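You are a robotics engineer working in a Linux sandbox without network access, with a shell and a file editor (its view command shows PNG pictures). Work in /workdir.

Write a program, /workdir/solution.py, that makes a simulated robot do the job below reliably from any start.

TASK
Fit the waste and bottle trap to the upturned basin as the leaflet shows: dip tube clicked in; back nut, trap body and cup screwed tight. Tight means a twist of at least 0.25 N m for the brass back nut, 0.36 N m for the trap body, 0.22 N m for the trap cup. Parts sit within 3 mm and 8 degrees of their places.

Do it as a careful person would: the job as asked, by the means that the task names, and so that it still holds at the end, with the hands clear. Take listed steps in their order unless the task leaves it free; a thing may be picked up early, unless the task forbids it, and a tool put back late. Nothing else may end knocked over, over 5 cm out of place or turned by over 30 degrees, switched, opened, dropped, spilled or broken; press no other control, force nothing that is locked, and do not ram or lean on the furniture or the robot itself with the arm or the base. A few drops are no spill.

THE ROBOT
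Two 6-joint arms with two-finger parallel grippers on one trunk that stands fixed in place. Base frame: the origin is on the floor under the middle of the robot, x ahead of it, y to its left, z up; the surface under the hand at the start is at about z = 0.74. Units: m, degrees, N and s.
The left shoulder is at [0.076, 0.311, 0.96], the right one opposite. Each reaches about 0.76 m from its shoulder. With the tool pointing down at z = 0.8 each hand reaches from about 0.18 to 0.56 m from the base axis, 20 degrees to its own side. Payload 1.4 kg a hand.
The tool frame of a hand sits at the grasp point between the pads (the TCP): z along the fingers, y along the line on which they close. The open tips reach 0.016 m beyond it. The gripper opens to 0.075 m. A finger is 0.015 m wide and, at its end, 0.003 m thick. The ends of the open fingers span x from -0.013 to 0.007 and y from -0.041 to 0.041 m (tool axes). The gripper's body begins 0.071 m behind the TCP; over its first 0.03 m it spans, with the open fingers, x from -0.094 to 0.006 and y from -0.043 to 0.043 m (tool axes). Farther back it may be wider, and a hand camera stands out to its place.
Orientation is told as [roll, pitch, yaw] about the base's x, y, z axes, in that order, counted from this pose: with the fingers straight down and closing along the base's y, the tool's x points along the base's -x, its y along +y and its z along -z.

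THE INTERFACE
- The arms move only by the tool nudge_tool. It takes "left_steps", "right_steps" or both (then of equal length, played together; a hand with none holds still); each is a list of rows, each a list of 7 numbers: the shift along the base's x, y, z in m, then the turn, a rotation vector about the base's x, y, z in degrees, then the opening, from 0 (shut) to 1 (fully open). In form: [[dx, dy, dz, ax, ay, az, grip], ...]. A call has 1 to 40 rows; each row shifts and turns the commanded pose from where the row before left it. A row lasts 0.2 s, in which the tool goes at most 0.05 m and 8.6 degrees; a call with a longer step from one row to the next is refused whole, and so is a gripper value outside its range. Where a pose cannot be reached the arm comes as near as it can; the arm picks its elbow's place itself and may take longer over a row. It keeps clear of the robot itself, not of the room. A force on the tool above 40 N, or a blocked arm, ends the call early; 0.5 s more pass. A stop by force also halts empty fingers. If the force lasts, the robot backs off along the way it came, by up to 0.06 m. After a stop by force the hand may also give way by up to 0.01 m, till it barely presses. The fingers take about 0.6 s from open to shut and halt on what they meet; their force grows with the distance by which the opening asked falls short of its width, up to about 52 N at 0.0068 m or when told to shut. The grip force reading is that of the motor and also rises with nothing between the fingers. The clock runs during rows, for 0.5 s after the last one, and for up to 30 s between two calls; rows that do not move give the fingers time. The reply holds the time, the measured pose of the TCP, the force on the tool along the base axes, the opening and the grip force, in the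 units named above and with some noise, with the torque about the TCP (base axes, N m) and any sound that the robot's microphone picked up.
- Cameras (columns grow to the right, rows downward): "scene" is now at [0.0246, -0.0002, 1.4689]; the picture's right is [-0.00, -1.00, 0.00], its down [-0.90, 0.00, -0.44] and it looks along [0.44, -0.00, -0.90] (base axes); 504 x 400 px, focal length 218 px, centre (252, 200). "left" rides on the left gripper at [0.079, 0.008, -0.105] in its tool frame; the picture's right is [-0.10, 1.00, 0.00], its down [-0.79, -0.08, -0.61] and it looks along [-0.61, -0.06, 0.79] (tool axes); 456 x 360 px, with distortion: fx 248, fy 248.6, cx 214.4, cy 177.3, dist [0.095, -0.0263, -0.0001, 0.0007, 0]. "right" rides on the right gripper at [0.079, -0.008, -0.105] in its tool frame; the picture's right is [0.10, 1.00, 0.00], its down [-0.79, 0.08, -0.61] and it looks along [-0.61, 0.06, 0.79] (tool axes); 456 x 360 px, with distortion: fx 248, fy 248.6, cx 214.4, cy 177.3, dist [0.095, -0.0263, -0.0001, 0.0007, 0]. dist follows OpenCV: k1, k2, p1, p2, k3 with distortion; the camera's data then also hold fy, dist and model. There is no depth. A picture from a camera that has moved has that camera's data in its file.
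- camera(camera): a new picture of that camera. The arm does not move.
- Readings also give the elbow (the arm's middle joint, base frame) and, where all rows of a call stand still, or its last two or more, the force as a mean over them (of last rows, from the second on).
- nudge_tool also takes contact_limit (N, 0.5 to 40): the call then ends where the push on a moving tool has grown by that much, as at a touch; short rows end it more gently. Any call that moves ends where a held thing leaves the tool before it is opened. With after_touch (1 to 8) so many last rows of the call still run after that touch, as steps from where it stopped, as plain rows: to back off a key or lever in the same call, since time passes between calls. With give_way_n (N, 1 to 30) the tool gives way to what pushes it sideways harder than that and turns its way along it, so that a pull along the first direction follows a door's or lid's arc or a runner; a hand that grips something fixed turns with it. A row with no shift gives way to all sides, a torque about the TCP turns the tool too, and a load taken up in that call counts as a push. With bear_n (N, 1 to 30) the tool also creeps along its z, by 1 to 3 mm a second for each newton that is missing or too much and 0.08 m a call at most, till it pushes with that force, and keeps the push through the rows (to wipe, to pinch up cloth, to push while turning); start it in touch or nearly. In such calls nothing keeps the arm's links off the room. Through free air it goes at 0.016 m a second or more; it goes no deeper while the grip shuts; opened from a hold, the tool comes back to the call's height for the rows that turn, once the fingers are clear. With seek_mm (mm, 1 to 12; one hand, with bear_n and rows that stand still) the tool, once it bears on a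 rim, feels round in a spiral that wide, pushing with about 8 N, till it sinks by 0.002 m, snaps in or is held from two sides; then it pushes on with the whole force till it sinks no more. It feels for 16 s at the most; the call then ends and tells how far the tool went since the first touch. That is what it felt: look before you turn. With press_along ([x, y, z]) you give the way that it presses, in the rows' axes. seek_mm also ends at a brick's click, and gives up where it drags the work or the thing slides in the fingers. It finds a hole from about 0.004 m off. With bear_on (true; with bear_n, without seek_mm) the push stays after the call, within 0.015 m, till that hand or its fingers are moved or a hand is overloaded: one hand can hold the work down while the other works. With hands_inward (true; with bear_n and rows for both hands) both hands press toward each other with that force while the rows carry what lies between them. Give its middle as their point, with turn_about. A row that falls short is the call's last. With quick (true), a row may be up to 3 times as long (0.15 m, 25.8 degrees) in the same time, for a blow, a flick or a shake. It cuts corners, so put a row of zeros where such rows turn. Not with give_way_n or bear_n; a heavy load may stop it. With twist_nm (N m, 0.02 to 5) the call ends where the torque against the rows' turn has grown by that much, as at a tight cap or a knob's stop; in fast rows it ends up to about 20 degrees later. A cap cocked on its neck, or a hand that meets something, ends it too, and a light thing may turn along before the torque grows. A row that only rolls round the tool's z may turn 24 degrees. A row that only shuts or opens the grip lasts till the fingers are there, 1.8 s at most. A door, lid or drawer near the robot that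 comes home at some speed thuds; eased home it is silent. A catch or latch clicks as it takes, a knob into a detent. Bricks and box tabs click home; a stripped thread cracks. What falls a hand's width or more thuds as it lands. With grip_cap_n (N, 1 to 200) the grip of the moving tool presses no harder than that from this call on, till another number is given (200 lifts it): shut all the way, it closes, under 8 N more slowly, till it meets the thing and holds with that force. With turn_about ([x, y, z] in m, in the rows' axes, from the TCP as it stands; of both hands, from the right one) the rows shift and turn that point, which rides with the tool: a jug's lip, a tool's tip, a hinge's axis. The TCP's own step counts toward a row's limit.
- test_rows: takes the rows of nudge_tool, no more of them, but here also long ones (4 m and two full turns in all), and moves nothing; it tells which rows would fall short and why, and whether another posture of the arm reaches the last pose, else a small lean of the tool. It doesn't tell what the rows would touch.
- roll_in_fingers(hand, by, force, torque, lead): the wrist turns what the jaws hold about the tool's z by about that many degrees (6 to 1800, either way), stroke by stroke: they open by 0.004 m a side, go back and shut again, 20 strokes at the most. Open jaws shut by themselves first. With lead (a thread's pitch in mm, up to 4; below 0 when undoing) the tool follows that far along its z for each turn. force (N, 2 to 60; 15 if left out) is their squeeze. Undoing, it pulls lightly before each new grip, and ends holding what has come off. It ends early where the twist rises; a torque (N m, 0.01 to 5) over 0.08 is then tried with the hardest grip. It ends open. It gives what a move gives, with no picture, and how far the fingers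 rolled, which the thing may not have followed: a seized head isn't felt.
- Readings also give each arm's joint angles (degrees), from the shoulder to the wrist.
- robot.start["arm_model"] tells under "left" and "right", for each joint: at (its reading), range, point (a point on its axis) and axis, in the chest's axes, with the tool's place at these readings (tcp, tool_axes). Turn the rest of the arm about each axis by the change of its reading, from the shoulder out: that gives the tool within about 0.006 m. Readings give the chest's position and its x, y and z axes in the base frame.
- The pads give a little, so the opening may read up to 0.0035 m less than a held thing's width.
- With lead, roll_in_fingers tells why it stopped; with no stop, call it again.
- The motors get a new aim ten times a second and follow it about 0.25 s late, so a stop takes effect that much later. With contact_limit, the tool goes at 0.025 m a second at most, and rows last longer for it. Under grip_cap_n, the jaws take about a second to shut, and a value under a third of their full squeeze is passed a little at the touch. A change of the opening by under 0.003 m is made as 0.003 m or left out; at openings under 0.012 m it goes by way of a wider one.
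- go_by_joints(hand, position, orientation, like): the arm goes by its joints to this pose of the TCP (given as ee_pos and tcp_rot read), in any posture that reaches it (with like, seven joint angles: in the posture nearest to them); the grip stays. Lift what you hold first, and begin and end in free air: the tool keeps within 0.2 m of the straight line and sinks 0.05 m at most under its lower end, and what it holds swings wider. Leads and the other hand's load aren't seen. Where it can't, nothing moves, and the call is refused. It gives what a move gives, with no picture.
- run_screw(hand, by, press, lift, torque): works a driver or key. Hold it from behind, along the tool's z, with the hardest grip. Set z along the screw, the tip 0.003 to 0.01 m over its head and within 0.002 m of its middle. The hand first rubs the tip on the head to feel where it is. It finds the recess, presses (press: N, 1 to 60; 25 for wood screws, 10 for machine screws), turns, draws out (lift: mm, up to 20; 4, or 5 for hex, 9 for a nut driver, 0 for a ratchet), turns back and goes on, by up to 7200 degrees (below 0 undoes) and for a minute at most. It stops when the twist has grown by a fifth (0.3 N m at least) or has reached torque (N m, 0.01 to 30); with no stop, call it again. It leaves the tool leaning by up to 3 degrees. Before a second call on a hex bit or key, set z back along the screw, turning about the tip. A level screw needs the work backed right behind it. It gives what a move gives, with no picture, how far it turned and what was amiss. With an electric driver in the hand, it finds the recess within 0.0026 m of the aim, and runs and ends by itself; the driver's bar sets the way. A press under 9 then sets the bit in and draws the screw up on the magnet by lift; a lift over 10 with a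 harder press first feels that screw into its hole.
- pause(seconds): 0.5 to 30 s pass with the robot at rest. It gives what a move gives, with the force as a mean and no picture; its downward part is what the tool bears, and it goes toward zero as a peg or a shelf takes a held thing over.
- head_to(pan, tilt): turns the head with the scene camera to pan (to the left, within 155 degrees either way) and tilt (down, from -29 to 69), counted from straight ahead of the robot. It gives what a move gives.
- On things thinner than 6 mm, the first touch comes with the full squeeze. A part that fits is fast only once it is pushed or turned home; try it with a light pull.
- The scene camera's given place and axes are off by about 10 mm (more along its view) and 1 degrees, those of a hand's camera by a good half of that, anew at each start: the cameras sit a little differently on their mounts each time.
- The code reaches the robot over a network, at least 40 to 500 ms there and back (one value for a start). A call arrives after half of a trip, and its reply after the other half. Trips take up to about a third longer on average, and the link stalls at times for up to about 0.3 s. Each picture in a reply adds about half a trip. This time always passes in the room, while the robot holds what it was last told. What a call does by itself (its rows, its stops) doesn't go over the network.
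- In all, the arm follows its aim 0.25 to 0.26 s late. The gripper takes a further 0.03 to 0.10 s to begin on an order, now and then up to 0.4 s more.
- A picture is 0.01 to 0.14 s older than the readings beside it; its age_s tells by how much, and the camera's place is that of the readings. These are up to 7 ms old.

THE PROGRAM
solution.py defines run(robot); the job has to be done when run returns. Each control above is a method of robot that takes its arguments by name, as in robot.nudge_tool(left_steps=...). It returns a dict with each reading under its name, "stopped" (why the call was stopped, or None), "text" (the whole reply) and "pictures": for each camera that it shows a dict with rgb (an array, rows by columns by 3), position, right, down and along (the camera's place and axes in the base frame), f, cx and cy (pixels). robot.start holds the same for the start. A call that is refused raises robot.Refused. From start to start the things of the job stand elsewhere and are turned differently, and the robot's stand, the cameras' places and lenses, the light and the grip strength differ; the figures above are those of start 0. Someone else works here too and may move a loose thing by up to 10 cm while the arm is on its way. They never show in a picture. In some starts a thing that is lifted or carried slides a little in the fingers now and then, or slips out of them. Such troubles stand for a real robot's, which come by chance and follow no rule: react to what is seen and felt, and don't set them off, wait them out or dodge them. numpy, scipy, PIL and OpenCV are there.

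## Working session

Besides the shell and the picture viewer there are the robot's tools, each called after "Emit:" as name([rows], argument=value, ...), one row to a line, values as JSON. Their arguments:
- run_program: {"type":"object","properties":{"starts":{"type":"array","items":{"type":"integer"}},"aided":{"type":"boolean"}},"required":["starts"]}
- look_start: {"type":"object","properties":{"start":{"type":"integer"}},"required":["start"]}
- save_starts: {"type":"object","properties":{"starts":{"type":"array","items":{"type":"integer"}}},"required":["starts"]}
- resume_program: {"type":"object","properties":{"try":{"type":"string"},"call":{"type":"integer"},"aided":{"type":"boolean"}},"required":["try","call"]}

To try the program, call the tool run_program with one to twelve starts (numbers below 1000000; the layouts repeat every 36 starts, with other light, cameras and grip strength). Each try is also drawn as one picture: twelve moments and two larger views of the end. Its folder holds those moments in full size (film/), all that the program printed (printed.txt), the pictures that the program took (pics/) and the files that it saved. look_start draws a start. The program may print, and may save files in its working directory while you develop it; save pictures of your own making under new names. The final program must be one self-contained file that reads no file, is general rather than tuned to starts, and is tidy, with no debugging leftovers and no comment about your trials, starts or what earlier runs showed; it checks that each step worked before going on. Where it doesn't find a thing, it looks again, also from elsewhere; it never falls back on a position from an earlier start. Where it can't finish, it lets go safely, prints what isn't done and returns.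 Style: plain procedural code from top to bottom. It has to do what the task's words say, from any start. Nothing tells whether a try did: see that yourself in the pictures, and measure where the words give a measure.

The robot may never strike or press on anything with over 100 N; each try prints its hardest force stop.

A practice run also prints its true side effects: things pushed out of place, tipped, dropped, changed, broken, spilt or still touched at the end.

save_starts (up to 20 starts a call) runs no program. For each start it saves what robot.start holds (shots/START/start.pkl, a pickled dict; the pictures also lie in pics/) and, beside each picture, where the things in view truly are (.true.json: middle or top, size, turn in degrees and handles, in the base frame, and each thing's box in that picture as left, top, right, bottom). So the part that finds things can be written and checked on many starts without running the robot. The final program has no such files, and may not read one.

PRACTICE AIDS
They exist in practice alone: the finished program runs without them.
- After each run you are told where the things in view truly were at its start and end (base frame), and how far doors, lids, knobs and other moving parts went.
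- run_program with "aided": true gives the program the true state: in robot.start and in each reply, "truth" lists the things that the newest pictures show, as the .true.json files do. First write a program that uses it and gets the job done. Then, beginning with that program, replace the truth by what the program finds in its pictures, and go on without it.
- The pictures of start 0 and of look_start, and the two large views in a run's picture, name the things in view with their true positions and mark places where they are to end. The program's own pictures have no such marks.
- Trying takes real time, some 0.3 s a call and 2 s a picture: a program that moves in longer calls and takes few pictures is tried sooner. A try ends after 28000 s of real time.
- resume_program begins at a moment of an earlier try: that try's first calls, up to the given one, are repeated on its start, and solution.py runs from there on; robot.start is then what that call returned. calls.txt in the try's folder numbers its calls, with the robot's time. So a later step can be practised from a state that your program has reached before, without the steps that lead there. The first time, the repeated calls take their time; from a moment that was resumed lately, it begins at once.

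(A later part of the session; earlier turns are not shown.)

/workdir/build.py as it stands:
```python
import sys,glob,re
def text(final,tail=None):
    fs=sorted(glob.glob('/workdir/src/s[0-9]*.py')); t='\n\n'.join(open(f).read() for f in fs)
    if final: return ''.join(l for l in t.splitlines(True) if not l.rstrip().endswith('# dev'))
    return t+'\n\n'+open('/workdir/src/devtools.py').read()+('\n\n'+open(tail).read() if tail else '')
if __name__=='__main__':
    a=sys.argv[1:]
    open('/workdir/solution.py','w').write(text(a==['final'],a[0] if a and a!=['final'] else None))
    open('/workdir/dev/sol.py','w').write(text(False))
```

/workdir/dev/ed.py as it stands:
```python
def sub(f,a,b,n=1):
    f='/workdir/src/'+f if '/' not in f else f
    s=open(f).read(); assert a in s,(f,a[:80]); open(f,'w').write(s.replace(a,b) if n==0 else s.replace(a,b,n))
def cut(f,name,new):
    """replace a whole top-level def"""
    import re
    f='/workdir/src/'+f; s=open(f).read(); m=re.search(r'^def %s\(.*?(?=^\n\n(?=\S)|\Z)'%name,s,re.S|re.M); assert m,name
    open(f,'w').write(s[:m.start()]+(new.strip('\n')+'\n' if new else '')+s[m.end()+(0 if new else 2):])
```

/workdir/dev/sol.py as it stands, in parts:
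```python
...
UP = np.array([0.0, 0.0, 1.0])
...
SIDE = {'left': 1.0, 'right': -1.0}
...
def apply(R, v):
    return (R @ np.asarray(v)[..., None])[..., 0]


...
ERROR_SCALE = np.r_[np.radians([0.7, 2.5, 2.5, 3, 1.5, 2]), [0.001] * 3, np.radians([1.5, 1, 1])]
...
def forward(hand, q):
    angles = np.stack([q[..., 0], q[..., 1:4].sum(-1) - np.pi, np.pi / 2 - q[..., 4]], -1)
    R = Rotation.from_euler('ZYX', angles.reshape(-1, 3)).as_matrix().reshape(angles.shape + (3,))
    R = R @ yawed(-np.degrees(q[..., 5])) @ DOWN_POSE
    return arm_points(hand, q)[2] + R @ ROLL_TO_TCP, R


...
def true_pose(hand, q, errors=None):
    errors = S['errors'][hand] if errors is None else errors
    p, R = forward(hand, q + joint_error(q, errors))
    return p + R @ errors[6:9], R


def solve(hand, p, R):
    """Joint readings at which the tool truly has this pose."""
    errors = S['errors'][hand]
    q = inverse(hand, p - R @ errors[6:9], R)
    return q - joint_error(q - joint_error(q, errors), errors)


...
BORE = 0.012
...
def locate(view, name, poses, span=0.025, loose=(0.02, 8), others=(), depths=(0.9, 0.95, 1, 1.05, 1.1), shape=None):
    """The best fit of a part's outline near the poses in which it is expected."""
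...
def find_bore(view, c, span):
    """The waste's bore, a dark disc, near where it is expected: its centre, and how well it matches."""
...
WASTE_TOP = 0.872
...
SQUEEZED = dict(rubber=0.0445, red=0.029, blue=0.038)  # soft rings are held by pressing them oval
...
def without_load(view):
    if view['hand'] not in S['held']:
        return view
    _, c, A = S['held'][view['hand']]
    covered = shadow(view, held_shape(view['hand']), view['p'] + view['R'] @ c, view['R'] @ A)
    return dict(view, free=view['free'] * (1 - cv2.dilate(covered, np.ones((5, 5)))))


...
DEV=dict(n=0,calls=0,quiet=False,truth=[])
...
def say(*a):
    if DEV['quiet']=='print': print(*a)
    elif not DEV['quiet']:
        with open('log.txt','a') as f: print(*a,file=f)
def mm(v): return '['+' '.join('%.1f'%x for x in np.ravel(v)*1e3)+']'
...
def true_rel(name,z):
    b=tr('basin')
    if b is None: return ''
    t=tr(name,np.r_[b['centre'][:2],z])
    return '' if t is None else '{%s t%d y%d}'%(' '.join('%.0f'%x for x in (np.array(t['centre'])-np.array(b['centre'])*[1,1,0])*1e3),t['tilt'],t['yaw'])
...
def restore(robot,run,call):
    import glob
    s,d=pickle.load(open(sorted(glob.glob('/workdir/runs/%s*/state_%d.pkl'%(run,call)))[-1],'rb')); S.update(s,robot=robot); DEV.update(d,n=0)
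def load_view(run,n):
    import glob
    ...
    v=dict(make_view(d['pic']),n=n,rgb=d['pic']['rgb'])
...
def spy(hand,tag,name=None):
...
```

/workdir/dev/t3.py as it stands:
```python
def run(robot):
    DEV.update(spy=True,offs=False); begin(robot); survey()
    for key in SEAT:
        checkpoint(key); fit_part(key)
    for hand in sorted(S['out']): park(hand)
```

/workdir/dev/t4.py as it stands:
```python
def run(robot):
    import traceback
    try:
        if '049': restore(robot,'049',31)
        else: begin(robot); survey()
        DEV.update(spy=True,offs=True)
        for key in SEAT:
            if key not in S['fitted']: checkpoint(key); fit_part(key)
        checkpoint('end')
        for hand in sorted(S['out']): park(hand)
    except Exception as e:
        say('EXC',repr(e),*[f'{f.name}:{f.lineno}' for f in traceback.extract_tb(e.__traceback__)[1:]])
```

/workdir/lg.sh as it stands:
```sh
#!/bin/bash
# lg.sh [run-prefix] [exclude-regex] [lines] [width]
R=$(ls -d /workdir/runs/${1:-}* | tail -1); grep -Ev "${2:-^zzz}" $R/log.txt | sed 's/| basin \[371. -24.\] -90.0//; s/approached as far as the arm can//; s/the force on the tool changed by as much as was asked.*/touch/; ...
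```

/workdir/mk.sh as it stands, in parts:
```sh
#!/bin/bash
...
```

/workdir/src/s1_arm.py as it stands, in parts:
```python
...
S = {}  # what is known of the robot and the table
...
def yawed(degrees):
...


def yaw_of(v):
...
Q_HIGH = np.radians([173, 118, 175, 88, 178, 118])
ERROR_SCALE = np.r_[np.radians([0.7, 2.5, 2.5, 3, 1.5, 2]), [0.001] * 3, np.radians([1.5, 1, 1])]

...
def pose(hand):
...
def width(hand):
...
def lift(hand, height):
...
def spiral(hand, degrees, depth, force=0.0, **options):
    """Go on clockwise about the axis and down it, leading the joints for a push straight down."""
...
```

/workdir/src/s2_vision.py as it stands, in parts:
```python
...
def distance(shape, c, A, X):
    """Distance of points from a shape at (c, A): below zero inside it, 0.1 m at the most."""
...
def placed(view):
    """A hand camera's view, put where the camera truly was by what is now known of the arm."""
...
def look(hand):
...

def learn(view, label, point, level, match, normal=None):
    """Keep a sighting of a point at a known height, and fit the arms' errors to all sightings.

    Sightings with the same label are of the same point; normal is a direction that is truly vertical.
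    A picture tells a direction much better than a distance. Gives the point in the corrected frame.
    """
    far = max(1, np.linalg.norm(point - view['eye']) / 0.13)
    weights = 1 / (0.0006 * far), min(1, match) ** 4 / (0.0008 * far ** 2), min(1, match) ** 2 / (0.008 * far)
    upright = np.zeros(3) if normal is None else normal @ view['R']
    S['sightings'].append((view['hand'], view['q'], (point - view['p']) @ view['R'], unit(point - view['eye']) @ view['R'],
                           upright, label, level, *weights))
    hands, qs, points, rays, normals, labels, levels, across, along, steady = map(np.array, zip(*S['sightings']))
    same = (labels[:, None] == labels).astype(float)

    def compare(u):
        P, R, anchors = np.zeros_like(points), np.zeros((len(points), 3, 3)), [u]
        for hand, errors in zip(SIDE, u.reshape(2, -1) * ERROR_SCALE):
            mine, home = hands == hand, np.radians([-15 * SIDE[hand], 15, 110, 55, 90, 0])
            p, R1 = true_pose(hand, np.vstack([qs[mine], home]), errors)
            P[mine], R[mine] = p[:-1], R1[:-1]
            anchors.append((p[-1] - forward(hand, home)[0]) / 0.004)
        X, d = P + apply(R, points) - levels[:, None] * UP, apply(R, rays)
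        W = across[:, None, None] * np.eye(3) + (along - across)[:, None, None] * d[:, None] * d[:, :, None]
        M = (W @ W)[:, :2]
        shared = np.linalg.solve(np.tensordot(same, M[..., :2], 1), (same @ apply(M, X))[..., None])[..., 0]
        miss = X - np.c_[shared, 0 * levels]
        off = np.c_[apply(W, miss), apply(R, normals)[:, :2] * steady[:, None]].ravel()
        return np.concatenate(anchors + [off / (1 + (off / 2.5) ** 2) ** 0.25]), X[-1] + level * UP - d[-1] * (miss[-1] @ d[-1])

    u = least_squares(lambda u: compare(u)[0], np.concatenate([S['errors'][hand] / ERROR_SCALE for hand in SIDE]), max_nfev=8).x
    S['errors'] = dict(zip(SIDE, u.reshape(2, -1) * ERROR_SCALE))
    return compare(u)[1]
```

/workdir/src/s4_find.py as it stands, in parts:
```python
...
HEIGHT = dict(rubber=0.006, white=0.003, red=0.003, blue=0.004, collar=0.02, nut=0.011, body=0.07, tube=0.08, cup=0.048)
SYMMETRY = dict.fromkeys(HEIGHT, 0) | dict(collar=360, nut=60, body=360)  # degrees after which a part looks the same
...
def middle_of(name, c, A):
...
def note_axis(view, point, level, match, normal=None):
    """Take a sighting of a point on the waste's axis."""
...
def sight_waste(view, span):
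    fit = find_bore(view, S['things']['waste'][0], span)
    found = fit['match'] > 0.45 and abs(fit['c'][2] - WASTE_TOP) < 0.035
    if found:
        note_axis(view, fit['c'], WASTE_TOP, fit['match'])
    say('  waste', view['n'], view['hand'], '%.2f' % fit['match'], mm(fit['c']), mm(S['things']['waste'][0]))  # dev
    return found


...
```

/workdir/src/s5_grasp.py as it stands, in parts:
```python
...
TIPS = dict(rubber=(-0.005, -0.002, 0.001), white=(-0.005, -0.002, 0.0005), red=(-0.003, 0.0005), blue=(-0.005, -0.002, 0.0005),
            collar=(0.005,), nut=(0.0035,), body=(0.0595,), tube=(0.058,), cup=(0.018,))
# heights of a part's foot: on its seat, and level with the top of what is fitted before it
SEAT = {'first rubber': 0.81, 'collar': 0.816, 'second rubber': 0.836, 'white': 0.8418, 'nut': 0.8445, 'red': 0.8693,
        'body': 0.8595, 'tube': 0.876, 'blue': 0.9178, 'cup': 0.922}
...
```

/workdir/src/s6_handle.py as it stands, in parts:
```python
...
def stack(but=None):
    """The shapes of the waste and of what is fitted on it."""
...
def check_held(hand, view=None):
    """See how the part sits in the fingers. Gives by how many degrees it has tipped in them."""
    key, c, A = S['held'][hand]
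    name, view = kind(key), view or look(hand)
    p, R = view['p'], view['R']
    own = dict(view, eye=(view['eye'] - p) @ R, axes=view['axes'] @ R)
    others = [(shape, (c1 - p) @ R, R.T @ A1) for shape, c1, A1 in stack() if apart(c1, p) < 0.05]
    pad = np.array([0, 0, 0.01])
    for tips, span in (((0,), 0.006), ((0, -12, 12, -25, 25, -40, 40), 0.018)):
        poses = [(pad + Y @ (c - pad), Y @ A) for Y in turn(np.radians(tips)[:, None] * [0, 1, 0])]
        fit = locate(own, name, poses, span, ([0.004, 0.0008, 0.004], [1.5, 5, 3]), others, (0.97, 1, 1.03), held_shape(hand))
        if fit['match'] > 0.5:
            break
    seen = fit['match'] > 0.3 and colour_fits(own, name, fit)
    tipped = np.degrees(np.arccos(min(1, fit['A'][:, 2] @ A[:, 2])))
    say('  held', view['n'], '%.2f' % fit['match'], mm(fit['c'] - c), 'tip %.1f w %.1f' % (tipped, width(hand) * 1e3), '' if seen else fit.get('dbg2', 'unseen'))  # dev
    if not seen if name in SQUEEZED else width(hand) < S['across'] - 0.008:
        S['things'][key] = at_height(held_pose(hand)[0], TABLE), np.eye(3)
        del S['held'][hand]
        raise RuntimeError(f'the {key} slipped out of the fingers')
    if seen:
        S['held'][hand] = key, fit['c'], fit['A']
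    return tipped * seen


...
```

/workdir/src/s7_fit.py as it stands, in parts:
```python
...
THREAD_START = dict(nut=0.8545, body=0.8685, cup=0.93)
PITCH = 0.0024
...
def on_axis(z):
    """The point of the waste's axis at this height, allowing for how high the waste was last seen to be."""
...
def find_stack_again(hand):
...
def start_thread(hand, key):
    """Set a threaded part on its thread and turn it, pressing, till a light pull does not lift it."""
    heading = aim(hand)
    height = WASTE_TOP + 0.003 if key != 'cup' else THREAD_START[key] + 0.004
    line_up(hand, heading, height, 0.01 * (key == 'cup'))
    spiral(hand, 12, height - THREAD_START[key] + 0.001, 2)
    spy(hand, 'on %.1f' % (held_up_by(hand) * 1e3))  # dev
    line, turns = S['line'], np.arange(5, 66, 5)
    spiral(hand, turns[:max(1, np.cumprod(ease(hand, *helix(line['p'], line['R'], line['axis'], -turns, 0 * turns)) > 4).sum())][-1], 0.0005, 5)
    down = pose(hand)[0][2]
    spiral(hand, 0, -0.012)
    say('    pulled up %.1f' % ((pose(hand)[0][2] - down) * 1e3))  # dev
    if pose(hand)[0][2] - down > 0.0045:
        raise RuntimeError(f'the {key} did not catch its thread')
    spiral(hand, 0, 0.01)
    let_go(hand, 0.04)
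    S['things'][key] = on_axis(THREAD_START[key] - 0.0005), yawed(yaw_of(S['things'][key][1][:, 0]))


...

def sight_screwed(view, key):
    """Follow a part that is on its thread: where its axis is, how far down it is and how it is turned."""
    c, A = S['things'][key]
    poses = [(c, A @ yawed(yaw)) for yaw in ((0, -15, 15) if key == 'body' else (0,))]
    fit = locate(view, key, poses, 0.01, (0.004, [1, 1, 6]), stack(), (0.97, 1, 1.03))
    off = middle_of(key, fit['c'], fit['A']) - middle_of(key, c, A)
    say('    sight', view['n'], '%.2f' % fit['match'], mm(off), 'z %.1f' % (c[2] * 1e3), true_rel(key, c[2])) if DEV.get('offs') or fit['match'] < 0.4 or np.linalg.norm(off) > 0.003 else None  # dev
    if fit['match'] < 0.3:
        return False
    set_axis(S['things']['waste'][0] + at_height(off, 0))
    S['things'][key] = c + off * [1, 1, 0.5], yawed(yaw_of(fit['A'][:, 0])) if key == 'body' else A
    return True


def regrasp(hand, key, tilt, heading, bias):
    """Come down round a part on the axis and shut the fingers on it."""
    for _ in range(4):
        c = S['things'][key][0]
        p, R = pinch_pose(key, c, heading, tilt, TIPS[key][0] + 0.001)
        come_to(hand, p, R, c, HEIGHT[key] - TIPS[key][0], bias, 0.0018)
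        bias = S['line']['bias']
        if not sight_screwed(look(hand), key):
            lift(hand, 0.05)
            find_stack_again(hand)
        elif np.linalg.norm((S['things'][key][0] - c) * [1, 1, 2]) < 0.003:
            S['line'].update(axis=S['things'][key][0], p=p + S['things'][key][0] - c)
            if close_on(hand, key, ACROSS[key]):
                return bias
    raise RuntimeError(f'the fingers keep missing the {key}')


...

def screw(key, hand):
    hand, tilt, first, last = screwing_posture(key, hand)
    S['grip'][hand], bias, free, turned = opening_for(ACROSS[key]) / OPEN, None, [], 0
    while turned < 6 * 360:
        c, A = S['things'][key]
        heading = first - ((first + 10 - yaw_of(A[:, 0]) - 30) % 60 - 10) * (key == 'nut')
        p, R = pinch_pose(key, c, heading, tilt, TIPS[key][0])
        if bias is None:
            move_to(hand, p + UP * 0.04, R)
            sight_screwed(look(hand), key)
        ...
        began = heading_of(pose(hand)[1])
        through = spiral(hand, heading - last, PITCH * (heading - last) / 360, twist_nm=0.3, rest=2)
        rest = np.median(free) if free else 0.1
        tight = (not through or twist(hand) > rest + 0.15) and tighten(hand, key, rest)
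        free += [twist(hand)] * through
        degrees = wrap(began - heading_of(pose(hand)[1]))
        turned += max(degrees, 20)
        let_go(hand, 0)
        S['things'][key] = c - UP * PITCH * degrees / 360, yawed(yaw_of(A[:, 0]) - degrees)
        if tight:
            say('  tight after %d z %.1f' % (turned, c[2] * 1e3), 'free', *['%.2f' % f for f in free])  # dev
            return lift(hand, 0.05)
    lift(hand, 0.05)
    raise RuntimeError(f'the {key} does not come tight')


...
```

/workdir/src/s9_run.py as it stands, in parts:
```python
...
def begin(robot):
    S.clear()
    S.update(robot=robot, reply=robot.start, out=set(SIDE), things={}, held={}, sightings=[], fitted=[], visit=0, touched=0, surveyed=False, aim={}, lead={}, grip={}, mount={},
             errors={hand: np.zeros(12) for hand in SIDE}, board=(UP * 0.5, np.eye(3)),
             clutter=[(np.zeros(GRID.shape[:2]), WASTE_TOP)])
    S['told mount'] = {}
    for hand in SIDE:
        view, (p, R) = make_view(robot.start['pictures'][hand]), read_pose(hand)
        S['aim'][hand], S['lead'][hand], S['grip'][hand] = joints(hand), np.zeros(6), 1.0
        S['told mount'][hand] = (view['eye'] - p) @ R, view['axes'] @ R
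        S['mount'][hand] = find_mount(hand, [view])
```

```bash
cd /workdir && python3 - <<'EOF'
import sys; sys.path.insert(0,'dev')
from ed import *
sub('s6_handle.py',"    if not seen if name in SQUEEZED else width(hand) < S['across'] - 0.008:","    if width(hand) < S['across'] - 0.008 and not (seen and name in SQUEEZED):")
EOF
./mk.sh 051 82
```

```text
(no output)
```

Emit:
resume_program(try="051_start35", call=82, aided=true)

```text
start 35: the program ran to its end; ended at 1263 s after 285 calls; force stops 0; side effects: none; picture: runs/052_start35/film.png
truly, at the start (base frame, m): upturned steel basin middle [0.364, -0.079, 0.806], turned -177.0 degrees; thick rubber washer middle [0.33, 0.306, 0.757], turned -86.0 degrees; grey overflow collar middle [0.258, -0.29, 0.75], turned 87.0 degrees; thick rubber washer middle [0.343, 0.127, 0.757], turned -86.0 degrees; white plastic washer middle [0.336, 0.216, 0.755], turned -86.0 degrees; small red washer middle [0.432, 0.173, 0.755], turned -86.0 degrees; blue sealing ring middle [0.424, 0.273, 0.756], turned -86.0 degrees; brass back nut middle [0.276, -0.501, 0.745], turned -49.0 degrees; trap body middle [0.306, -0.385, 0.766], turned 179.0 degrees; grey dip tube middle [0.429, -0.564, 0.756], turned -142.0 degrees; trap cup middle [0.456, -0.352, 0.764], turned -154.0 degrees; washer board middle [0.382, 0.22, 0.747], turned -86.0 degrees
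truly, at the end (base frame, m): upturned steel basin middle [0.364, -0.081, 0.806], turned -177.0 degrees; thick rubber washer middle [0.365, -0.081, 0.839], turned 105.0 degrees; grey overflow collar middle [0.376, -0.078, 0.826], turned 15.0 degrees; thick rubber washer middle [0.365, -0.081, 0.813], turned -142.0 degrees; white plastic washer middle [0.363, -0.082, 0.843], turned 41.0 degrees; small red washer middle [0.432, 0.173, 0.755], turned -86.0 degrees; blue sealing ring middle [0.424, 0.273, 0.756], turned -86.0 degrees; brass back nut middle [0.363, -0.082, 0.85], turned 131.0 degrees; trap body middle [0.306, -0.385, 0.766], turned 179.0 degrees; grey dip tube middle [0.429, -0.564, 0.756], turned -142.0 degrees; trap cup middle [0.456, -0.352, 0.764], turned -154.0 degrees; washer board middle [0.382, 0.22, 0.747], turned -86.0 degrees; trap leaflet middle [0.683, 0.125, 0.873], turned -88.0 degrees; thread tape spool middle [0.35, 0.72, 0.748], turned -90.0 degrees
```

```bash
cd /workdir && ./lg.sh '' 'zzz' 100 170
```

```text
== second rubber call 82 t238
 plan second rubber left cost 1/1 tilt 20 hd 69
  seen 1 second rubber 0.85 1.00 raw z 755.3 lean 0.8 [337.2 299.4 754.1] {off 7 -7 0 y-86/69}
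  seen 2 second rubber 0.76 1.00 raw z 754.5 lean 0.5 [337.5 297.8 753.9] {off 7 -8 -0 y-86/69}
  held 3 0.68 [-3.4 0.1 -0.6] tip 3.0 w 43.2 
  held 4 0.73 [0.5 0.1 -0.6] tip 0.3 w 43.2 
  waste 4 left 1.00 [373.5 -81.7 870.9] [372.8 -81.1 872.2]
    spy 5 lined {0 -3 880 t4 y175} foot 880.8
    lowered, held up -0.6 w 57.6
    lowered, held up -0.9 w 58.3
  held 6 0.63 [1.4 -0.1 -2.8] tip 2.6 w 58.3 
    spy 7 down {0 -1 845 t3 y152} foot 845.1
  waste 8 left 1.00 [378.5 -80.3 870.0] [377.1 -80.4 871.3]
 seated second rubber 8 True 0.70 [-6.5 -0.3 3.5] lean 1.4 {0 0 839 t0 y151} 
== white call 106 t306
 plan white left cost 1/0 tilt 20 hd -32
  seen 9 white 0.71 1.00 raw z 754.9 lean 1.4 [343.9 213.2 754.1] {off 8 -3 1 y-86/-49}
  seen 10 white 0.74 1.00 raw z 755.4 lean 1.0 [343.9 213.6 754.2] {off 8 -2 1 y-86/-50}
  held 11 0.67 [0.8 0.3 -1.6] tip 0.7 w 58.0 
  held 12 0.62 [-0.1 -0.2 0.2] tip 0.2 w 58.0 
  waste 12 left 1.00 [373.9 -82.8 872.0] [374.5 -83.6 871.7]
    OFF [0.9 -2.1 2.7]
    spy 13 lined {6 -4 881 t1 y-65} foot 883.7
    lowered, held up 0.2 w 58.0
    lowered, held up 2.1 w 58.0
  held 14 0.42 [0.6 0.2 -5.7] tip 1.2 w 58.0 
    spy 15 down {0 -1 848 t6 y-94} foot 855.2
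  waste 16 left 1.00 [376.4 -81.8 871.6] [376.1 -81.8 871.9]
 seated white 16 False 0.68 [4.2 1.5 -4.4] lean 0.9 {0 0 843 t0 y-94} (np.float32(-0.008040667), np.float32(0.16394854))
  waste 17 left 1.00 [372.7 -85.2 872.1] [374.1 -84.2 872.7]
 seated white 17 True 0.61 [0.6 4.2 3.1] lean 0.8 {0 0 843 t0 y-94} 
== nut call 133 t381
 plan nut right cost 0/0 tilt 15 hd -28
  seen 18 nut 0.70 0.99 raw z 741.8 lean 0.8 [279.1 -510.6 740.0] {off 3 -10 1 y-49/10}
  seen 19 nut 0.70 0.98 raw z 740.9 lean 1.0 [277.0 -510.7 740.0] {off 1 -10 1 y-49/9}
  held 20 0.67 [-0.5 -0.1 -0.3] tip 0.8 w 52.2 
  held 21 0.59 [1.7 -0.3 4.3] tip 2.5 w 51.8 
  waste 21 right 0.98 [372.8 -82.1 871.1] [372.4 -82.5 871.9]
    spy 22 lined {-1 3 878 t1 y86} foot 874.8
   !! c150 stopped in row 8 (right hand): the held thing left the tool
    spy 23 on 0.0 {-2 2 861 t1 y77} foot 854.3
    pulled up 2.0
 screwing nut 0.0 right tilt 15 from 99 to -20
    sight 24 0.62 [0.5 -3.6 -6.7] z 853.9 {0 0 850 t0 y5}
    sight 25 0.48 [1.8 -3.2 -4.0] z 850.5 {0 0 850 t0 y5}
    sight 26 0.53 [-0.3 2.0 -2.5] z 848.5 {0 0 850 t0 y5}
    sight 29 0.55 [-0.0 2.7 3.6] z 841.7 {1 0 850 t0 y132}
    sight 32 0.59 [0.8 0.7 3.8] z 841.6 {0 0 850 t0 y-107}
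    sight 34 0.60 [1.2 1.3 2.7] z 842.3 {1 0 850 t0 y133}
    sight 36 0.52 [2.4 1.5 2.9] z 842.5 {0 0 850 t0 y13}
    sight 38 0.54 [2.6 1.7 3.5] z 841.8 {1 0 850 t0 y-108}
    sight 39 0.47 [1.1 -1.1 3.2] z 843.5 {1 0 850 t0 y-108}
    sight 41 0.47 [1.9 0.9 2.7] z 843.4 {1 0 850 t0 y133}
    sight 43 0.45 [2.1 1.3 4.3] z 842.0 {1 0 850 t0 y12}
    OFF [0.4 0.3 3.4]
    sight 45 0.36 [1.4 0.5 3.8] z 843.2 {0 -1 850 t0 y-107}
    OFF [-0.5 -1.2 2.0]
    OFF [-1.4 -0.8 2.3]
    sight 47 0.46 [2.0 0.4 3.1] z 843.4 {1 0 850 t0 y132}
    OFF [-1.6 -2.1 2.5]
    OFF [-3.1 -3.7 1.5]
    OFF [-4.3 -3.6 2.2]
    sight 50 0.42 [-0.4 -1.0 3.2] z 843.3 {0 -1 850 t0 y-108}
    OFF [-3.8 -3.1 2.7]
    sight 51 0.38 [-0.1 -0.1 1.9] z 844.9 {0 -1 850 t0 y-108}
    OFF [-5.0 -3.5 2.9]
    sight 52 0.42 [-1.2 0.7 2.8] z 842.8 {0 -1 850 t0 y131}
    OFF [-3.4 -3.7 4.7]
    sight 53 0.38 [-0.1 -0.2 1.7] z 844.2 {0 -1 850 t0 y131}
    OFF [-4.6 -2.9 4.5]
    sight 54 0.40 [-1.0 1.2 3.7] z 842.7 {0 -1 850 t0 y11}
    OFF [-5.3 -2.2 5.6]
    OFF [-5.1 -2.4 4.5]
    sight 56 0.36 [-3.8 1.8 3.4] z 841.6 {0 -1 850 t0 y-108}
    OFF [-6.3 -4.0 5.0]
    OFF [-5.5 -4.2 6.2]
    sight 58 0.41 [-4.3 -1.9 4.4] z 842.6 {0 0 850 t0 y131}
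    OFF [-4.0 -4.7 6.9]
  bad width 0.0407
    OFF [-3.9 -6.7 8.2]
  bad width 0.0403
    OFF [-4.2 -7.5 7.0]
  bad width 0.0403
EXC RuntimeError('the fingers keep missing the nut') fit_part:1812 screw:1770 regrasp:1739
367 1262.5 s nudge_tool
```

```bash
cd /workdir && python3 dev/show.py 052 4 2.2 80 12 13r 14 15r 21 22r 23r 24
```

```text
(no output)
```

View /workdir/dev/z.png

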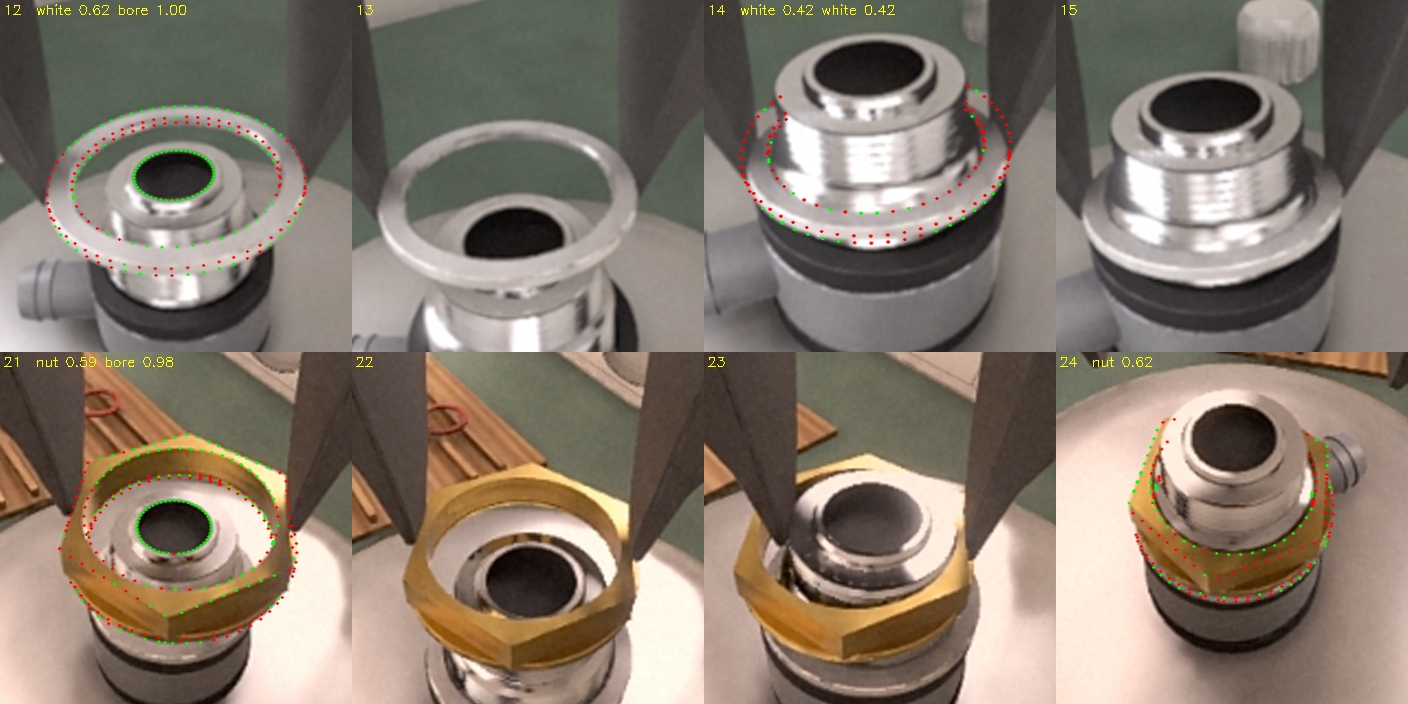

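```bash
cd /workdir/dev && cat > e1.py <<'EOF'
from sol import *
DEV['quiet']='print'
for n in (11,12,13,14,15):
    v=load_view('052',n); key,c,A=S['held']['left']; p,R=v['p'],v['R']
    own=dict(v,eye=(v['eye']-p)@R,axes=v['axes']@R)
    f=locate(own,'white',[(c,A)],0.008,(0.01,5),[],(0.94,0.97,1,1.03,1.06))
    s='%d ring %.2f %s'%(n,f['match'],mm(f['c']))
    if n>11:
        b=find_bore(without_load(v),S['things']['waste'][0],0.02)
        s+=' bore %.2f %s rel %s true %s'%(b['match'],mm(b['c']),mm(p+R@f['c']-b['c']),true_rel('white',0.87))
    print(s,'tcp',mm(p),np.degrees(v['q']).round(1))
print(np.degrees(S['errors']['left'][:6]).round(1),np.degrees(S['errors']['left'][9:]).round(1))
EOF
python3 e1.py
```

```text
11 ring 0.66 [4.0 0.3 11.5] tcp [343.6 214.9 818.6] [-14.1  13.3 129.8  25.5 100.9  30.9]
12 ring 0.62 [3.9 0.1 11.9] bore 1.00 [373.9 -82.8 872.0] rel [-24.9 14.6 20.8] true {-21 12 890 t1 y-66} tcp [348.6 -68.3 905.3] [-51.3  41.   66.7  59.3  82.  -22.7]
13 ring 0.64 [4.1 0.1 11.5] bore 0.56 [376.8 -87.1 869.1] rel [-0.8 1.2 15.0] true {6 -4 881 t1 y-65} tcp [375.8 -86.0 896.3] [-50.1  48.9  55.2  62.2  82.2 -22.2]
14 ring 0.28 [1.2 -0.6 20.7] bore 1.00 [374.5 -82.6 873.6] rel [1.1 -3.1 -30.1] true {0 -1 849 t6 y-85} tcp [372.4 -81.2 863.5] [-49.5  48.4  63.4  54.2  89.   -2.9]
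15 ring 0.31 [0.6 0.8 -1.0] bore 1.00 [374.1 -82.7 873.7] rel [-1.3 2.8 -10.0] true {0 -1 848 t6 y-94} tcp [372.6 -81.0 862.9] [-49.1  48.5  63.4  54.3  92.7   5.9]
[-1.3 -2.8  2.5 -5.1  0.4  2.1] [ 1.1 -0.2 -0.3]
```

```bash
cd /workdir/dev && cat > e2.py <<'EOF'
from sol import *
import sys
DEV['quiet']='print'
def fit(SG,sd,verbose=False):
    hands, qs, points, rays, normals, labels, levels, across, along, steady = map(np.array, zip(*SG))
    same = (labels[:, None] == labels).astype(float)
    bore=np.array([l.startswith('waste') and lv==WASTE_TOP for l,lv in zip(labels,levels)])
    dist=np.array([np.linalg.norm(p-S['mount'][h][0]) for h,p in zip(hands,points)])
    def compare(u):
        P, R, anchors = np.zeros_like(points), np.zeros((len(points), 3, 3)), [u]
        short=np.zeros(len(points))
        for hand, errors,b in zip(SIDE, u[:24].reshape(2, -1) * ERROR_SCALE,u[24:]*sd):
            mine, home = hands == hand, np.radians([-15 * SIDE[hand], 15, 110, 55, 90, 0])
            p, R1 = true_pose(hand, np.vstack([qs[mine], home]), errors)
            P[mine], R[mine] = p[:-1], R1[:-1]
            anchors.append((p[-1] - forward(hand, home)[0]) / 0.004)
            short[mine]=(bore*dist**2*b/(248*BORE))[mine]
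        X, d = P + apply(R, points-rays*short[:,None]) - levels[:, None] * UP, apply(R, rays)
        W = across[:, None, None] * np.eye(3) + (along - across)[:, None, None] * d[:, None] * d[:, :, None]
        M = (W @ W)[:, :2]
        shared = np.linalg.solve(np.tensordot(same, M[..., :2], 1), (same @ apply(M, X))[..., None])[..., 0]
        miss = X - np.c_[shared, 0 * levels]
        off = np.c_[apply(W, miss), apply(R, normals)[:, :2] * steady[:, None]].ravel()
        return np.concatenate(anchors + [off / (1 + (off / 2.5) ** 2) ** 0.25]),miss,d
    r=least_squares(lambda u:compare(u)[0],np.zeros(26)); C=np.linalg.inv(r.jac.T@r.jac)
    print(len(SG),'sd',sd,'cost %.1f'%r.cost,'bias',(r.x[24:]*sd).round(2),'+-',(np.sqrt(np.diag(C))[24:]*sd).round(2),'L',np.degrees(r.x[:6]*ERROR_SCALE[:6]).round(1),'R',np.degrees(r.x[12:18]*ERROR_SCALE[:6]).round(1))
    if verbose:
        _,m,d=compare(r.x)
        for h,l,mi,di,ds in zip(hands,labels,m,d,dist): print(h[0],l,'d %.0f along %.1f across %.1f'%(ds*1e3,mi@di*1e3,np.linalg.norm(np.cross(mi,di))*1e3),end=' | ')
        print()
for run,call in (('049',31),('052',133)):
    restore(None,run,call); DEV['quiet']='print'
    for sd in (1e-3,0.6): fit(S['sightings'],sd,sd>0.1 and call>100)
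EOF
python3 e2.py
```

```text
13 sd 0.001 cost 29.5 bias [0. 0.] +- [0. 0.] L [-1.1 -3.5  2.4 -5.   0.1  1. ] R [ 0.5 -0.9  0.9 -2.1  3.   2.1]
13 sd 0.6 cost 17.1 bias [0.88 0.12] +- [0.17 0.15] L [-1.  -2.1  1.5 -3.6  0.6  1.5] R [ 0.8 -0.9  0.9 -2.   2.8  2.3]
30 sd 0.001 cost 51.8 bias [0. 0.] +- [0. 0.] L [-1.3 -2.4  2.1 -5.1  0.3  2.2] R [ 0.2 -0.4 -0.1 -1.   3.4  2.9]
30 sd 0.6 cost 33.1 bias [0.74 0.21] +- [0.12 0.11] L [-1.4 -2.9  1.7 -4.9  0.4  2.1] R [ 0.7 -0.5  0.  -1.   3.3  2.8]
l waste 0 d 222 along 0.8 across 0.3 | l waste 0 d 148 along 0.9 across 0.4 | l waste 0 d 156 along 0.1 across 0.1 | l waste 0 d 186 along -0.6 across 0.5 | r waste 0 d 205 along -6.4 across 1.1 | r waste 0 d 186 along -4.9 across 0.5 | r waste 0 d 195 along 0.1 across 0.4 | r waste 0 d 181 along -0.3 across 0.8 | r cup 0 d 227 along 0.3 across 0.0 | r body 0 d 203 along -0.8 across 0.0 | r nut 0 d 224 along -9.8 across 0.0 | r tube 0 d 222 along 0.2 across 0.0 | r collar 0 d 232 along -0.4 across 0.0 | r first rubber 1 d 182 along 0.2 across 1.1 | r first rubber 1 d 142 along -0.2 across 0.6 | r waste 0 d 174 along 1.4 across 0.7 | r waste 1 d 172 along -1.1 across 0.4 | r collar 2 d 191 along 0.7 across 0.4 | r collar 2 d 154 along 0.7 across 0.2 | r waste 1 d 236 along 2.7 across 0.8 | r waste 2 d 172 along -0.1 across 0.3 | l second rubber 3 d 177 along 1.1 across 0.7 | l second rubber 3 d 139 along 0.2 across 0.6 | l waste 2 d 170 along -0.8 across 0.6 | l waste 3 d 180 along 2.0 across 0.5 | l white 4 d 177 along 0.0 across 0.0 | l white 4 d 139 along -0.7 across 0.2 | l waste 3 d 165 along -0.6 across 0.6 | l waste 4 d 177 along -0.3 across 0.3 | l waste 4 d 176 along -0.5 across 0.7 | 
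```

```bash
cd /workdir && python3 - <<'EOF'
import sys; sys.path.insert(0,'dev')
from ed import *
sub('s1_arm.py',"ERROR_SCALE = np.r_[np.radians([0.7, 2.5, 2.5, 3, 1.5, 2]), [0.001] * 3, np.radians([1.5, 1, 1])]",
"# usual size of an arm's errors: joint zeros, tool offset, sag, and the pixels by which glare narrows the waste's bore\nERROR_SCALE = np.r_[np.radians([0.7, 2.5, 2.5, 3, 1.5, 2]), [0.001] * 3, np.radians([1.5, 1, 1]), 0.6]")
sub('s9_run.py',"np.zeros(12)","0 * ERROR_SCALE")
cut('s2_vision.py','learn','''
def learn(view, label, point, level, match, normal=None):
    """Keep a sighting of a point at a known height, and fit the arms' errors to all sightings.

    Sightings with the same label are of the same point; normal is a direction that is truly vertical.
    A picture tells a direction much better than a distance. Gives the point in the corrected frame.
    """
    away = np.linalg.norm(point - view['eye'])
    far, match = max(1, away / 0.13), min(1, match)
    weights = 1 / (0.0006 * far), match ** 4 / (0.001 * far ** 2), match ** 2 / (0.008 * far)
    upright = np.zeros(3) if normal is None else normal @ view['R']
    per_pixel = away ** 2 / (view['f'][0] * BORE) * (level == WASTE_TOP)
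    S['sightings'].append((view['hand'], view['q'], (point - view['p']) @ view['R'], (point - view['eye']) @ view['R'] / away,
                           upright, label, level, per_pixel, *weights))
    hands, qs, points, rays, normals, labels, levels, per_pixel, across, along, steady = map(np.array, zip(*S['sightings']))
    same = (labels[:, None] == labels).astype(float)

    def compare(u):
        X, R, anchors = np.zeros_like(points), np.zeros((len(points), 3, 3)), [u]
        for hand, errors in zip(SIDE, u.reshape(2, -1) * ERROR_SCALE):
            mine, home = hands == hand, np.radians([-15 * SIDE[hand], 15, 110, 55, 90, 0])
            p, R1 = true_pose(hand, np.vstack([qs[mine], home]), errors)
            X[mine], R[mine] = p[:-1] + apply(R1[:-1], (points - rays * per_pixel[:, None] * errors[12])[mine]), R1[:-1]
            anchors.append((p[-1] - forward(hand, home)[0]) / 0.004)
        X, d = X - levels[:, None] * UP, apply(R, rays)
        W = across[:, None, None] * np.eye(3) + (along - across)[:, None, None] * d[:, None] * d[:, :, None]
        M = (W @ W)[:, :2]
        shared = np.linalg.solve(np.tensordot(same, M[..., :2], 1), (same @ apply(M, X))[..., None])[..., 0]
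        miss = X - np.c_[shared, 0 * levels]
        off = np.c_[apply(W, miss), apply(R, normals)[:, :2] * steady[:, None]].ravel()
        return np.concatenate(anchors + [off / (1 + (off / 2.5) ** 2) ** 0.25]), X[-1] + level * UP - d[-1] * (miss[-1] @ d[-1])

    u = np.concatenate([S['errors'][hand] / ERROR_SCALE for hand in SIDE])
    u = least_squares(lambda u: compare(u)[0], u, max_nfev=8).x
    S['errors'] = dict(zip(SIDE, u.reshape(2, -1) * ERROR_SCALE))
    return compare(u)[1]
''')
cut('s7_fit.py','sight_screwed','''
def sight_screwed(view, key):
    """Follow a part that is on its thread: where its axis is, and how it is turned. Gives how much higher it is seen."""
    S['touched'] += 1
    if key == 'nut' and not sight_waste(view, 0.012):
        return None
    view, (c, A) = placed(view), S['things'][key]
    c = on_axis(c[2] - on_axis(0)[2]) if key != 'nut' else c
    poses = [(on_axis(S['foot']), A @ yawed(yaw)) for yaw in ((0, -15, 15) if SYMMETRY[key] else (0,))]
    fit = locate(view, key, poses, 0.012, (0.004, [1, 1, 6]), stack(), (0.97, 1, 1.03))
    off = fit['c'] - on_axis(S['foot'])
    say('    sight', view['n'], '%.2f' % fit['match'], mm(off), 'z %.1f' % (S['foot'] * 1e3), true_rel(key, c[2]), np.degrees(S['line']['bias']).round(1)) if DEV.get('offs') or fit['match'] < 0.4 or np.linalg.norm(off) > 0.003 else None  # dev
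    if fit['match'] < 0.3:
        return None
    if key != 'nut':
        note_axis(view, middle_of(key, fit['c'], fit['A']), S['foot'] + HEIGHT[key] / 2, fit['match'] + 0.2)
    S['things'][key] = on_axis(S['foot']), yawed(yaw_of(fit['A'][:, 0]))
    return off[2]
''')
sub('s7_fit.py',"    c = on_axis(c[2] - on_axis(0)[2]) if key != 'nut' else c\n","")
sub('s7_fit.py',"        if not sight_screwed(look(hand), key):\n            lift(hand, 0.05)\n            find_stack_again(hand)\n        elif np.linalg.norm((S['things'][key][0] - c) * [1, 1, 2]) < 0.003:",
"        if sight_screwed(look(hand), key) is None:\n            lift(hand, 0.05)\n            find_stack_again(hand)\n            S['things'][key] = on_axis(S['foot']), S['things'][key][1]\n        elif np.linalg.norm((S['things'][key][0] - c) * [1, 1, 2]) < 0.003:")
sub('s7_fit.py',"    S['things'][key] = on_axis(THREAD_START[key] - 0.0005), yawed(yaw_of(S['things'][key][1][:, 0]))",
"    S['foot'] = THREAD_START[key] - 0.0005\n    S['things'][key] = on_axis(S['foot']), yawed(yaw_of(S['things'][key][1][:, 0]))")
sub('s7_fit.py',"        S['things'][key] = c - UP * PITCH * degrees / 360, yawed(yaw_of(A[:, 0]) - degrees)",
"        S['foot'] = max(SEAT[key], S['foot'] - PITCH * degrees / 360)\n        S['things'][key] = on_axis(S['foot']), yawed(yaw_of(A[:, 0]) - degrees)")
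sub('s4_find.py',"    say('  waste', view['n'], view['hand'], '%.2f' % fit['match'], mm(fit['c']), mm(S['things']['waste'][0]))  # dev",
"    say('  waste', view['n'], view['hand'], '%.2f' % fit['match'], mm(S['things']['waste'][0]), 'b %.2f' % S['errors'][view['hand']][12]) if not DEV.get('screwing') or fit['match'] < 0.8 else None  # dev")
sub('s7_fit.py',"        screw(key, hand)\n","        DEV['screwing'] = True  # dev\n        screw(key, hand)\n        DEV['screwing'] = False  # dev\n")
sub('s7_fit.py',"    down = pose(hand)[0][2]\n    spiral(hand, 0, -0.012)\n","    spy(hand, 'turned')  # dev\n    down = pose(hand)[0][2]\n    spiral(hand, 0, -0.012)\n    check_held(hand)\n")
sub('s5_grasp.py',"nut=(0.0035,)","nut=(0.003,)")
sub('s6_handle.py',"S['across'] - 0.008 and","S['across'] - 0.006 and")
EOF
OFFS= ./mk.sh; sed -i 's/offs=False/offs=False/' dev/t4.py
```

```text
(no output)
```

Emit:
run_program(starts=[35], aided=true)

```text
start 35: the program ran to its end; ended at 935 s after 283 calls; force stops 0; side effects: none; picture: runs/053_start35/film.png
truly, at the start (base frame, m): upturned steel basin middle [0.364, -0.079, 0.806], turned -177.0 degrees; thick rubber washer middle [0.33, 0.306, 0.757], turned -86.0 degrees; grey overflow collar middle [0.258, -0.29, 0.75], turned 87.0 degrees; thick rubber washer middle [0.343, 0.127, 0.757], turned -86.0 degrees; white plastic washer middle [0.336, 0.216, 0.755], turned -86.0 degrees; small red washer middle [0.432, 0.173, 0.755], turned -86.0 degrees; blue sealing ring middle [0.424, 0.273, 0.756], turned -86.0 degrees; brass back nut middle [0.276, -0.501, 0.745], turned -49.0 degrees; trap body middle [0.306, -0.385, 0.766], turned 179.0 degrees; grey dip tube middle [0.429, -0.564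, 0.756], turned -142.0 degrees; trap cup middle [0.456, -0.352, 0.764], turned -154.0 degrees; washer board middle [0.382, 0.22, 0.747], turned -86.0 degrees
truly, at the end (base frame, m): upturned steel basin middle [0.365, -0.079, 0.806], turned -177.0 degrees; grey overflow collar middle [0.37, -0.069, 0.826], turned 61.0 degrees; small red washer middle [0.433, 0.176, 0.755], turned -80.0 degrees; blue sealing ring middle [0.424, 0.273, 0.756], turned -86.0 degrees; brass back nut middle [0.365, -0.079, 0.85], turned 66.0 degrees; trap body middle [0.306, -0.385, 0.766], turned 179.0 degrees; grey dip tube middle [0.429, -0.564, 0.756], turned -142.0 degrees; trap cup middle [0.529, -0.288, 0.764], turned -153.0 degrees; washer board middle [0.382, 0.22, 0.747], turned -86.0 degrees; trap leaflet middle [0.683, 0.125, 0.873], turned -88.0 degrees; blue taped plastic pipe middle [0.368, -0.665, 0.792], turned -90.0 degrees; red taped copper pipe middle [0.368, -0.715, 0.792], turned -90.0 degrees; long copper pipe middle [0.432, -0.665, 0.804], turned -90.0 degrees; long plastic pipe middle [0.432, -0.715, 0.804], turned -90.0 degrees; grey blanking plug middle [0.368, -0.765, 0.769], turned -90.0 degrees
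```

```bash
cd /workdir && ./lg.sh '' 'mount|waste [2-9] |  seen |lowered| plan ' 100 170
```

```text
basin [376.0 -84.0 872.0] 1.98 board [385.5 211.7 740.0] 94 0.05
  nothing 10 at [459.4 -353.8]
  nothing 15 at [359.4 -629.8]
  nothing 16 at [587.4 -65.8]
  nothing 17 at [607.4 -501.8]
  nothing 18 at [743.4 -501.8]
   way score -0.023
  nothing 19 at [575.4 306.2]
  nothing 20 at [443.4 -629.8]
  nothing 21 at [583.4 -553.8]
== first rubber call 47 t144
  held 24 0.75 [-4.0 -0.2 0.4] tip 2.4 w 43.6 
  held 25 0.65 [0.5 -0.0 -0.9] tip 0.7 w 43.6 
  waste 25 right 0.98 [368.1 -80.1 871.9] b 0.25
    spy 26 lined {1 -3 884 t3 y-98} foot 880.8
  held 27 0.51 [1.8 -0.0 -1.3] tip 2.1 w 58.3 
    spy 28 down {0 -1 822 t2 y-123} foot 819.2
  waste 29 right 0.98 [367.2 -80.4 872.0] b 0.25
 seated first rubber 29 True 0.75 [0.6 1.4 -0.1] lean 0.9 {0 -1 813 t0 y-123} 
== collar call 73 t222
  held 32 0.54 [-1.8 -0.2 -0.9] tip 1.0 w 57.2 
  held 33 0.54 [-0.6 -0.1 0.8] tip 0.3 w 57.2 
  waste 33 right 0.85 [367.7 -80.2 872.1] b 0.20
    spy 34 lined {-1 11 884 t1 y92} foot 874.4
  held 35 0.53 [0.4 0.1 -0.5] tip 0.1 w 57.2 
    spy 36 down {5 10 828 t1 y62} foot 818.5
  waste 37 right 1.00 [368.5 -79.6 871.7] b 0.21
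 seated collar 37 True 0.74 [-0.7 -0.0 -0.3] lean 0.7 {5 10 826 t0 y62} 
== second rubber call 96 t282
  held 40 0.68 [0.4 0.1 -0.8] tip 4.3 w 42.8 
  held 41 0.65 [0.2 0.1 -0.3] tip 0.4 w 42.8 
  waste 41 left 1.00 [370.8 -79.2 872.1] b 0.72
    OFF [1.2 0.5 0.4]
    spy 42 lined {-1 2 884 t5 y-55} foot 881.2
  held 43 0.62 [1.1 0.1 -2.3] tip 0.5 w 58.0 
    spy 44 down {0 0 848 t1 y-79} foot 844.2
  waste 45 left 1.00 [371.7 -79.5 872.0] b 0.71
 seated second rubber 45 True 0.66 [0.3 0.0 -0.2] lean 0.4 {0 0 839 t0 y-79} 
== white call 122 t362
  held 48 0.68 [0.9 0.2 -0.4] tip 0.7 w 58.0 
  held 49 0.58 [-0.1 -0.1 0.1] tip 0.2 w 58.0 
  waste 49 left 0.98 [370.0 -81.8 872.0] b 0.76
    spy 50 lined {-1 2 881 t0 y-66} foot 879.3
  held 51 0.68 [0.8 0.1 -0.4] tip 0.6 w 58.0 
    spy 52 down {0 0 850 t2 y-96} foot 847.0
  waste 53 left 1.00 [371.8 -80.6 872.1] b 0.75
 seated white 53 True 0.53 [-1.5 0.5 1.6] lean 0.5 {0 0 843 t0 y-96} 
== nut call 147 t432
  held 56 0.65 [-1.0 -0.2 0.4] tip 0.6 w 52.2 
  held 57 0.65 [-0.3 -0.0 0.3] tip 0.3 w 52.2 
  waste 57 right 1.00 [369.2 -80.7 871.8] b 0.22
    OFF [-0.5 2.6 0.4]
    spy 58 lined {-1 3 881 t1 y86} foot 875.4
    spy 59 on 0.5 {0 0 860 t0 y74} foot 853.8
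    spy 60 turned {0 0 859 t0 y9} foot 853.0
  held 61 0.55 [-1.4 -0.1 1.2] tip 1.1 w 52.2 
    pulled up 2.0
 screwing nut 0.0 right tilt 15 from 100 to -19
  bad width 0.058
    OFF [2.0 2.0 2.6]
    OFF [2.5 2.9 1.5]
    OFF [2.8 3.6 1.5]
    OFF [4.0 4.0 2.2]
   !! c265 stopped in row 23 (right hand): twist
    twist free 0.12 0.21 0.47 0.75
  tight after 1382 z 843.0 free 0.15 0.11 0.12 0.12 0.13 0.10 0.12 0.09 0.08 0.16 0.10
  waste 76 right 1.00 [370.6 -81.2 872.2] b 0.22
 seated nut 76 True 0.57 [0.0 -0.2 0.8] lean 0.2 {0 0 850 t0 y66} 
== red call 273 t902
  held 79 0.26 [-14.0 1.8 -9.3] tip 33.8 w 25.9 unseen
EXC RuntimeError('the red slipped out of the fingers') fit_part:1822 take:1469 pick:1448 check_held:1379
283 934.7 s camera
```

```bash
cd /workdir && ./lg.sh '' 'zzz' 200 170 | tail -9; python3 dev/show.py 053 3 2.2 80 77 78 79r
```

```text
  waste 76 right 1.00 [370.6 -81.2 872.2] b 0.22
 seated nut 76 True 0.57 [0.0 -0.2 0.8] lean 0.2 {0 0 850 t0 y66} 
== red call 273 t902
 plan red left cost 3/3 tilt 20 hd 19
  seen 77 red 0.53 1.00 raw z 754.4 lean 1.7 [438.2 165.8 754.0] {off 6 -7 1 y-86/0}
  seen 78 red 0.52 1.00 raw z 752.4 lean 1.5 [438.6 166.8 754.2] {off 7 -6 1 y-86/0}
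  held 79 0.26 [-14.0 1.8 -9.3] tip 33.8 w 25.9 unseen
EXC RuntimeError('the red slipped out of the fingers') fit_part:1822 take:1469 pick:1448 check_held:1379
283 934.7 s camera
```

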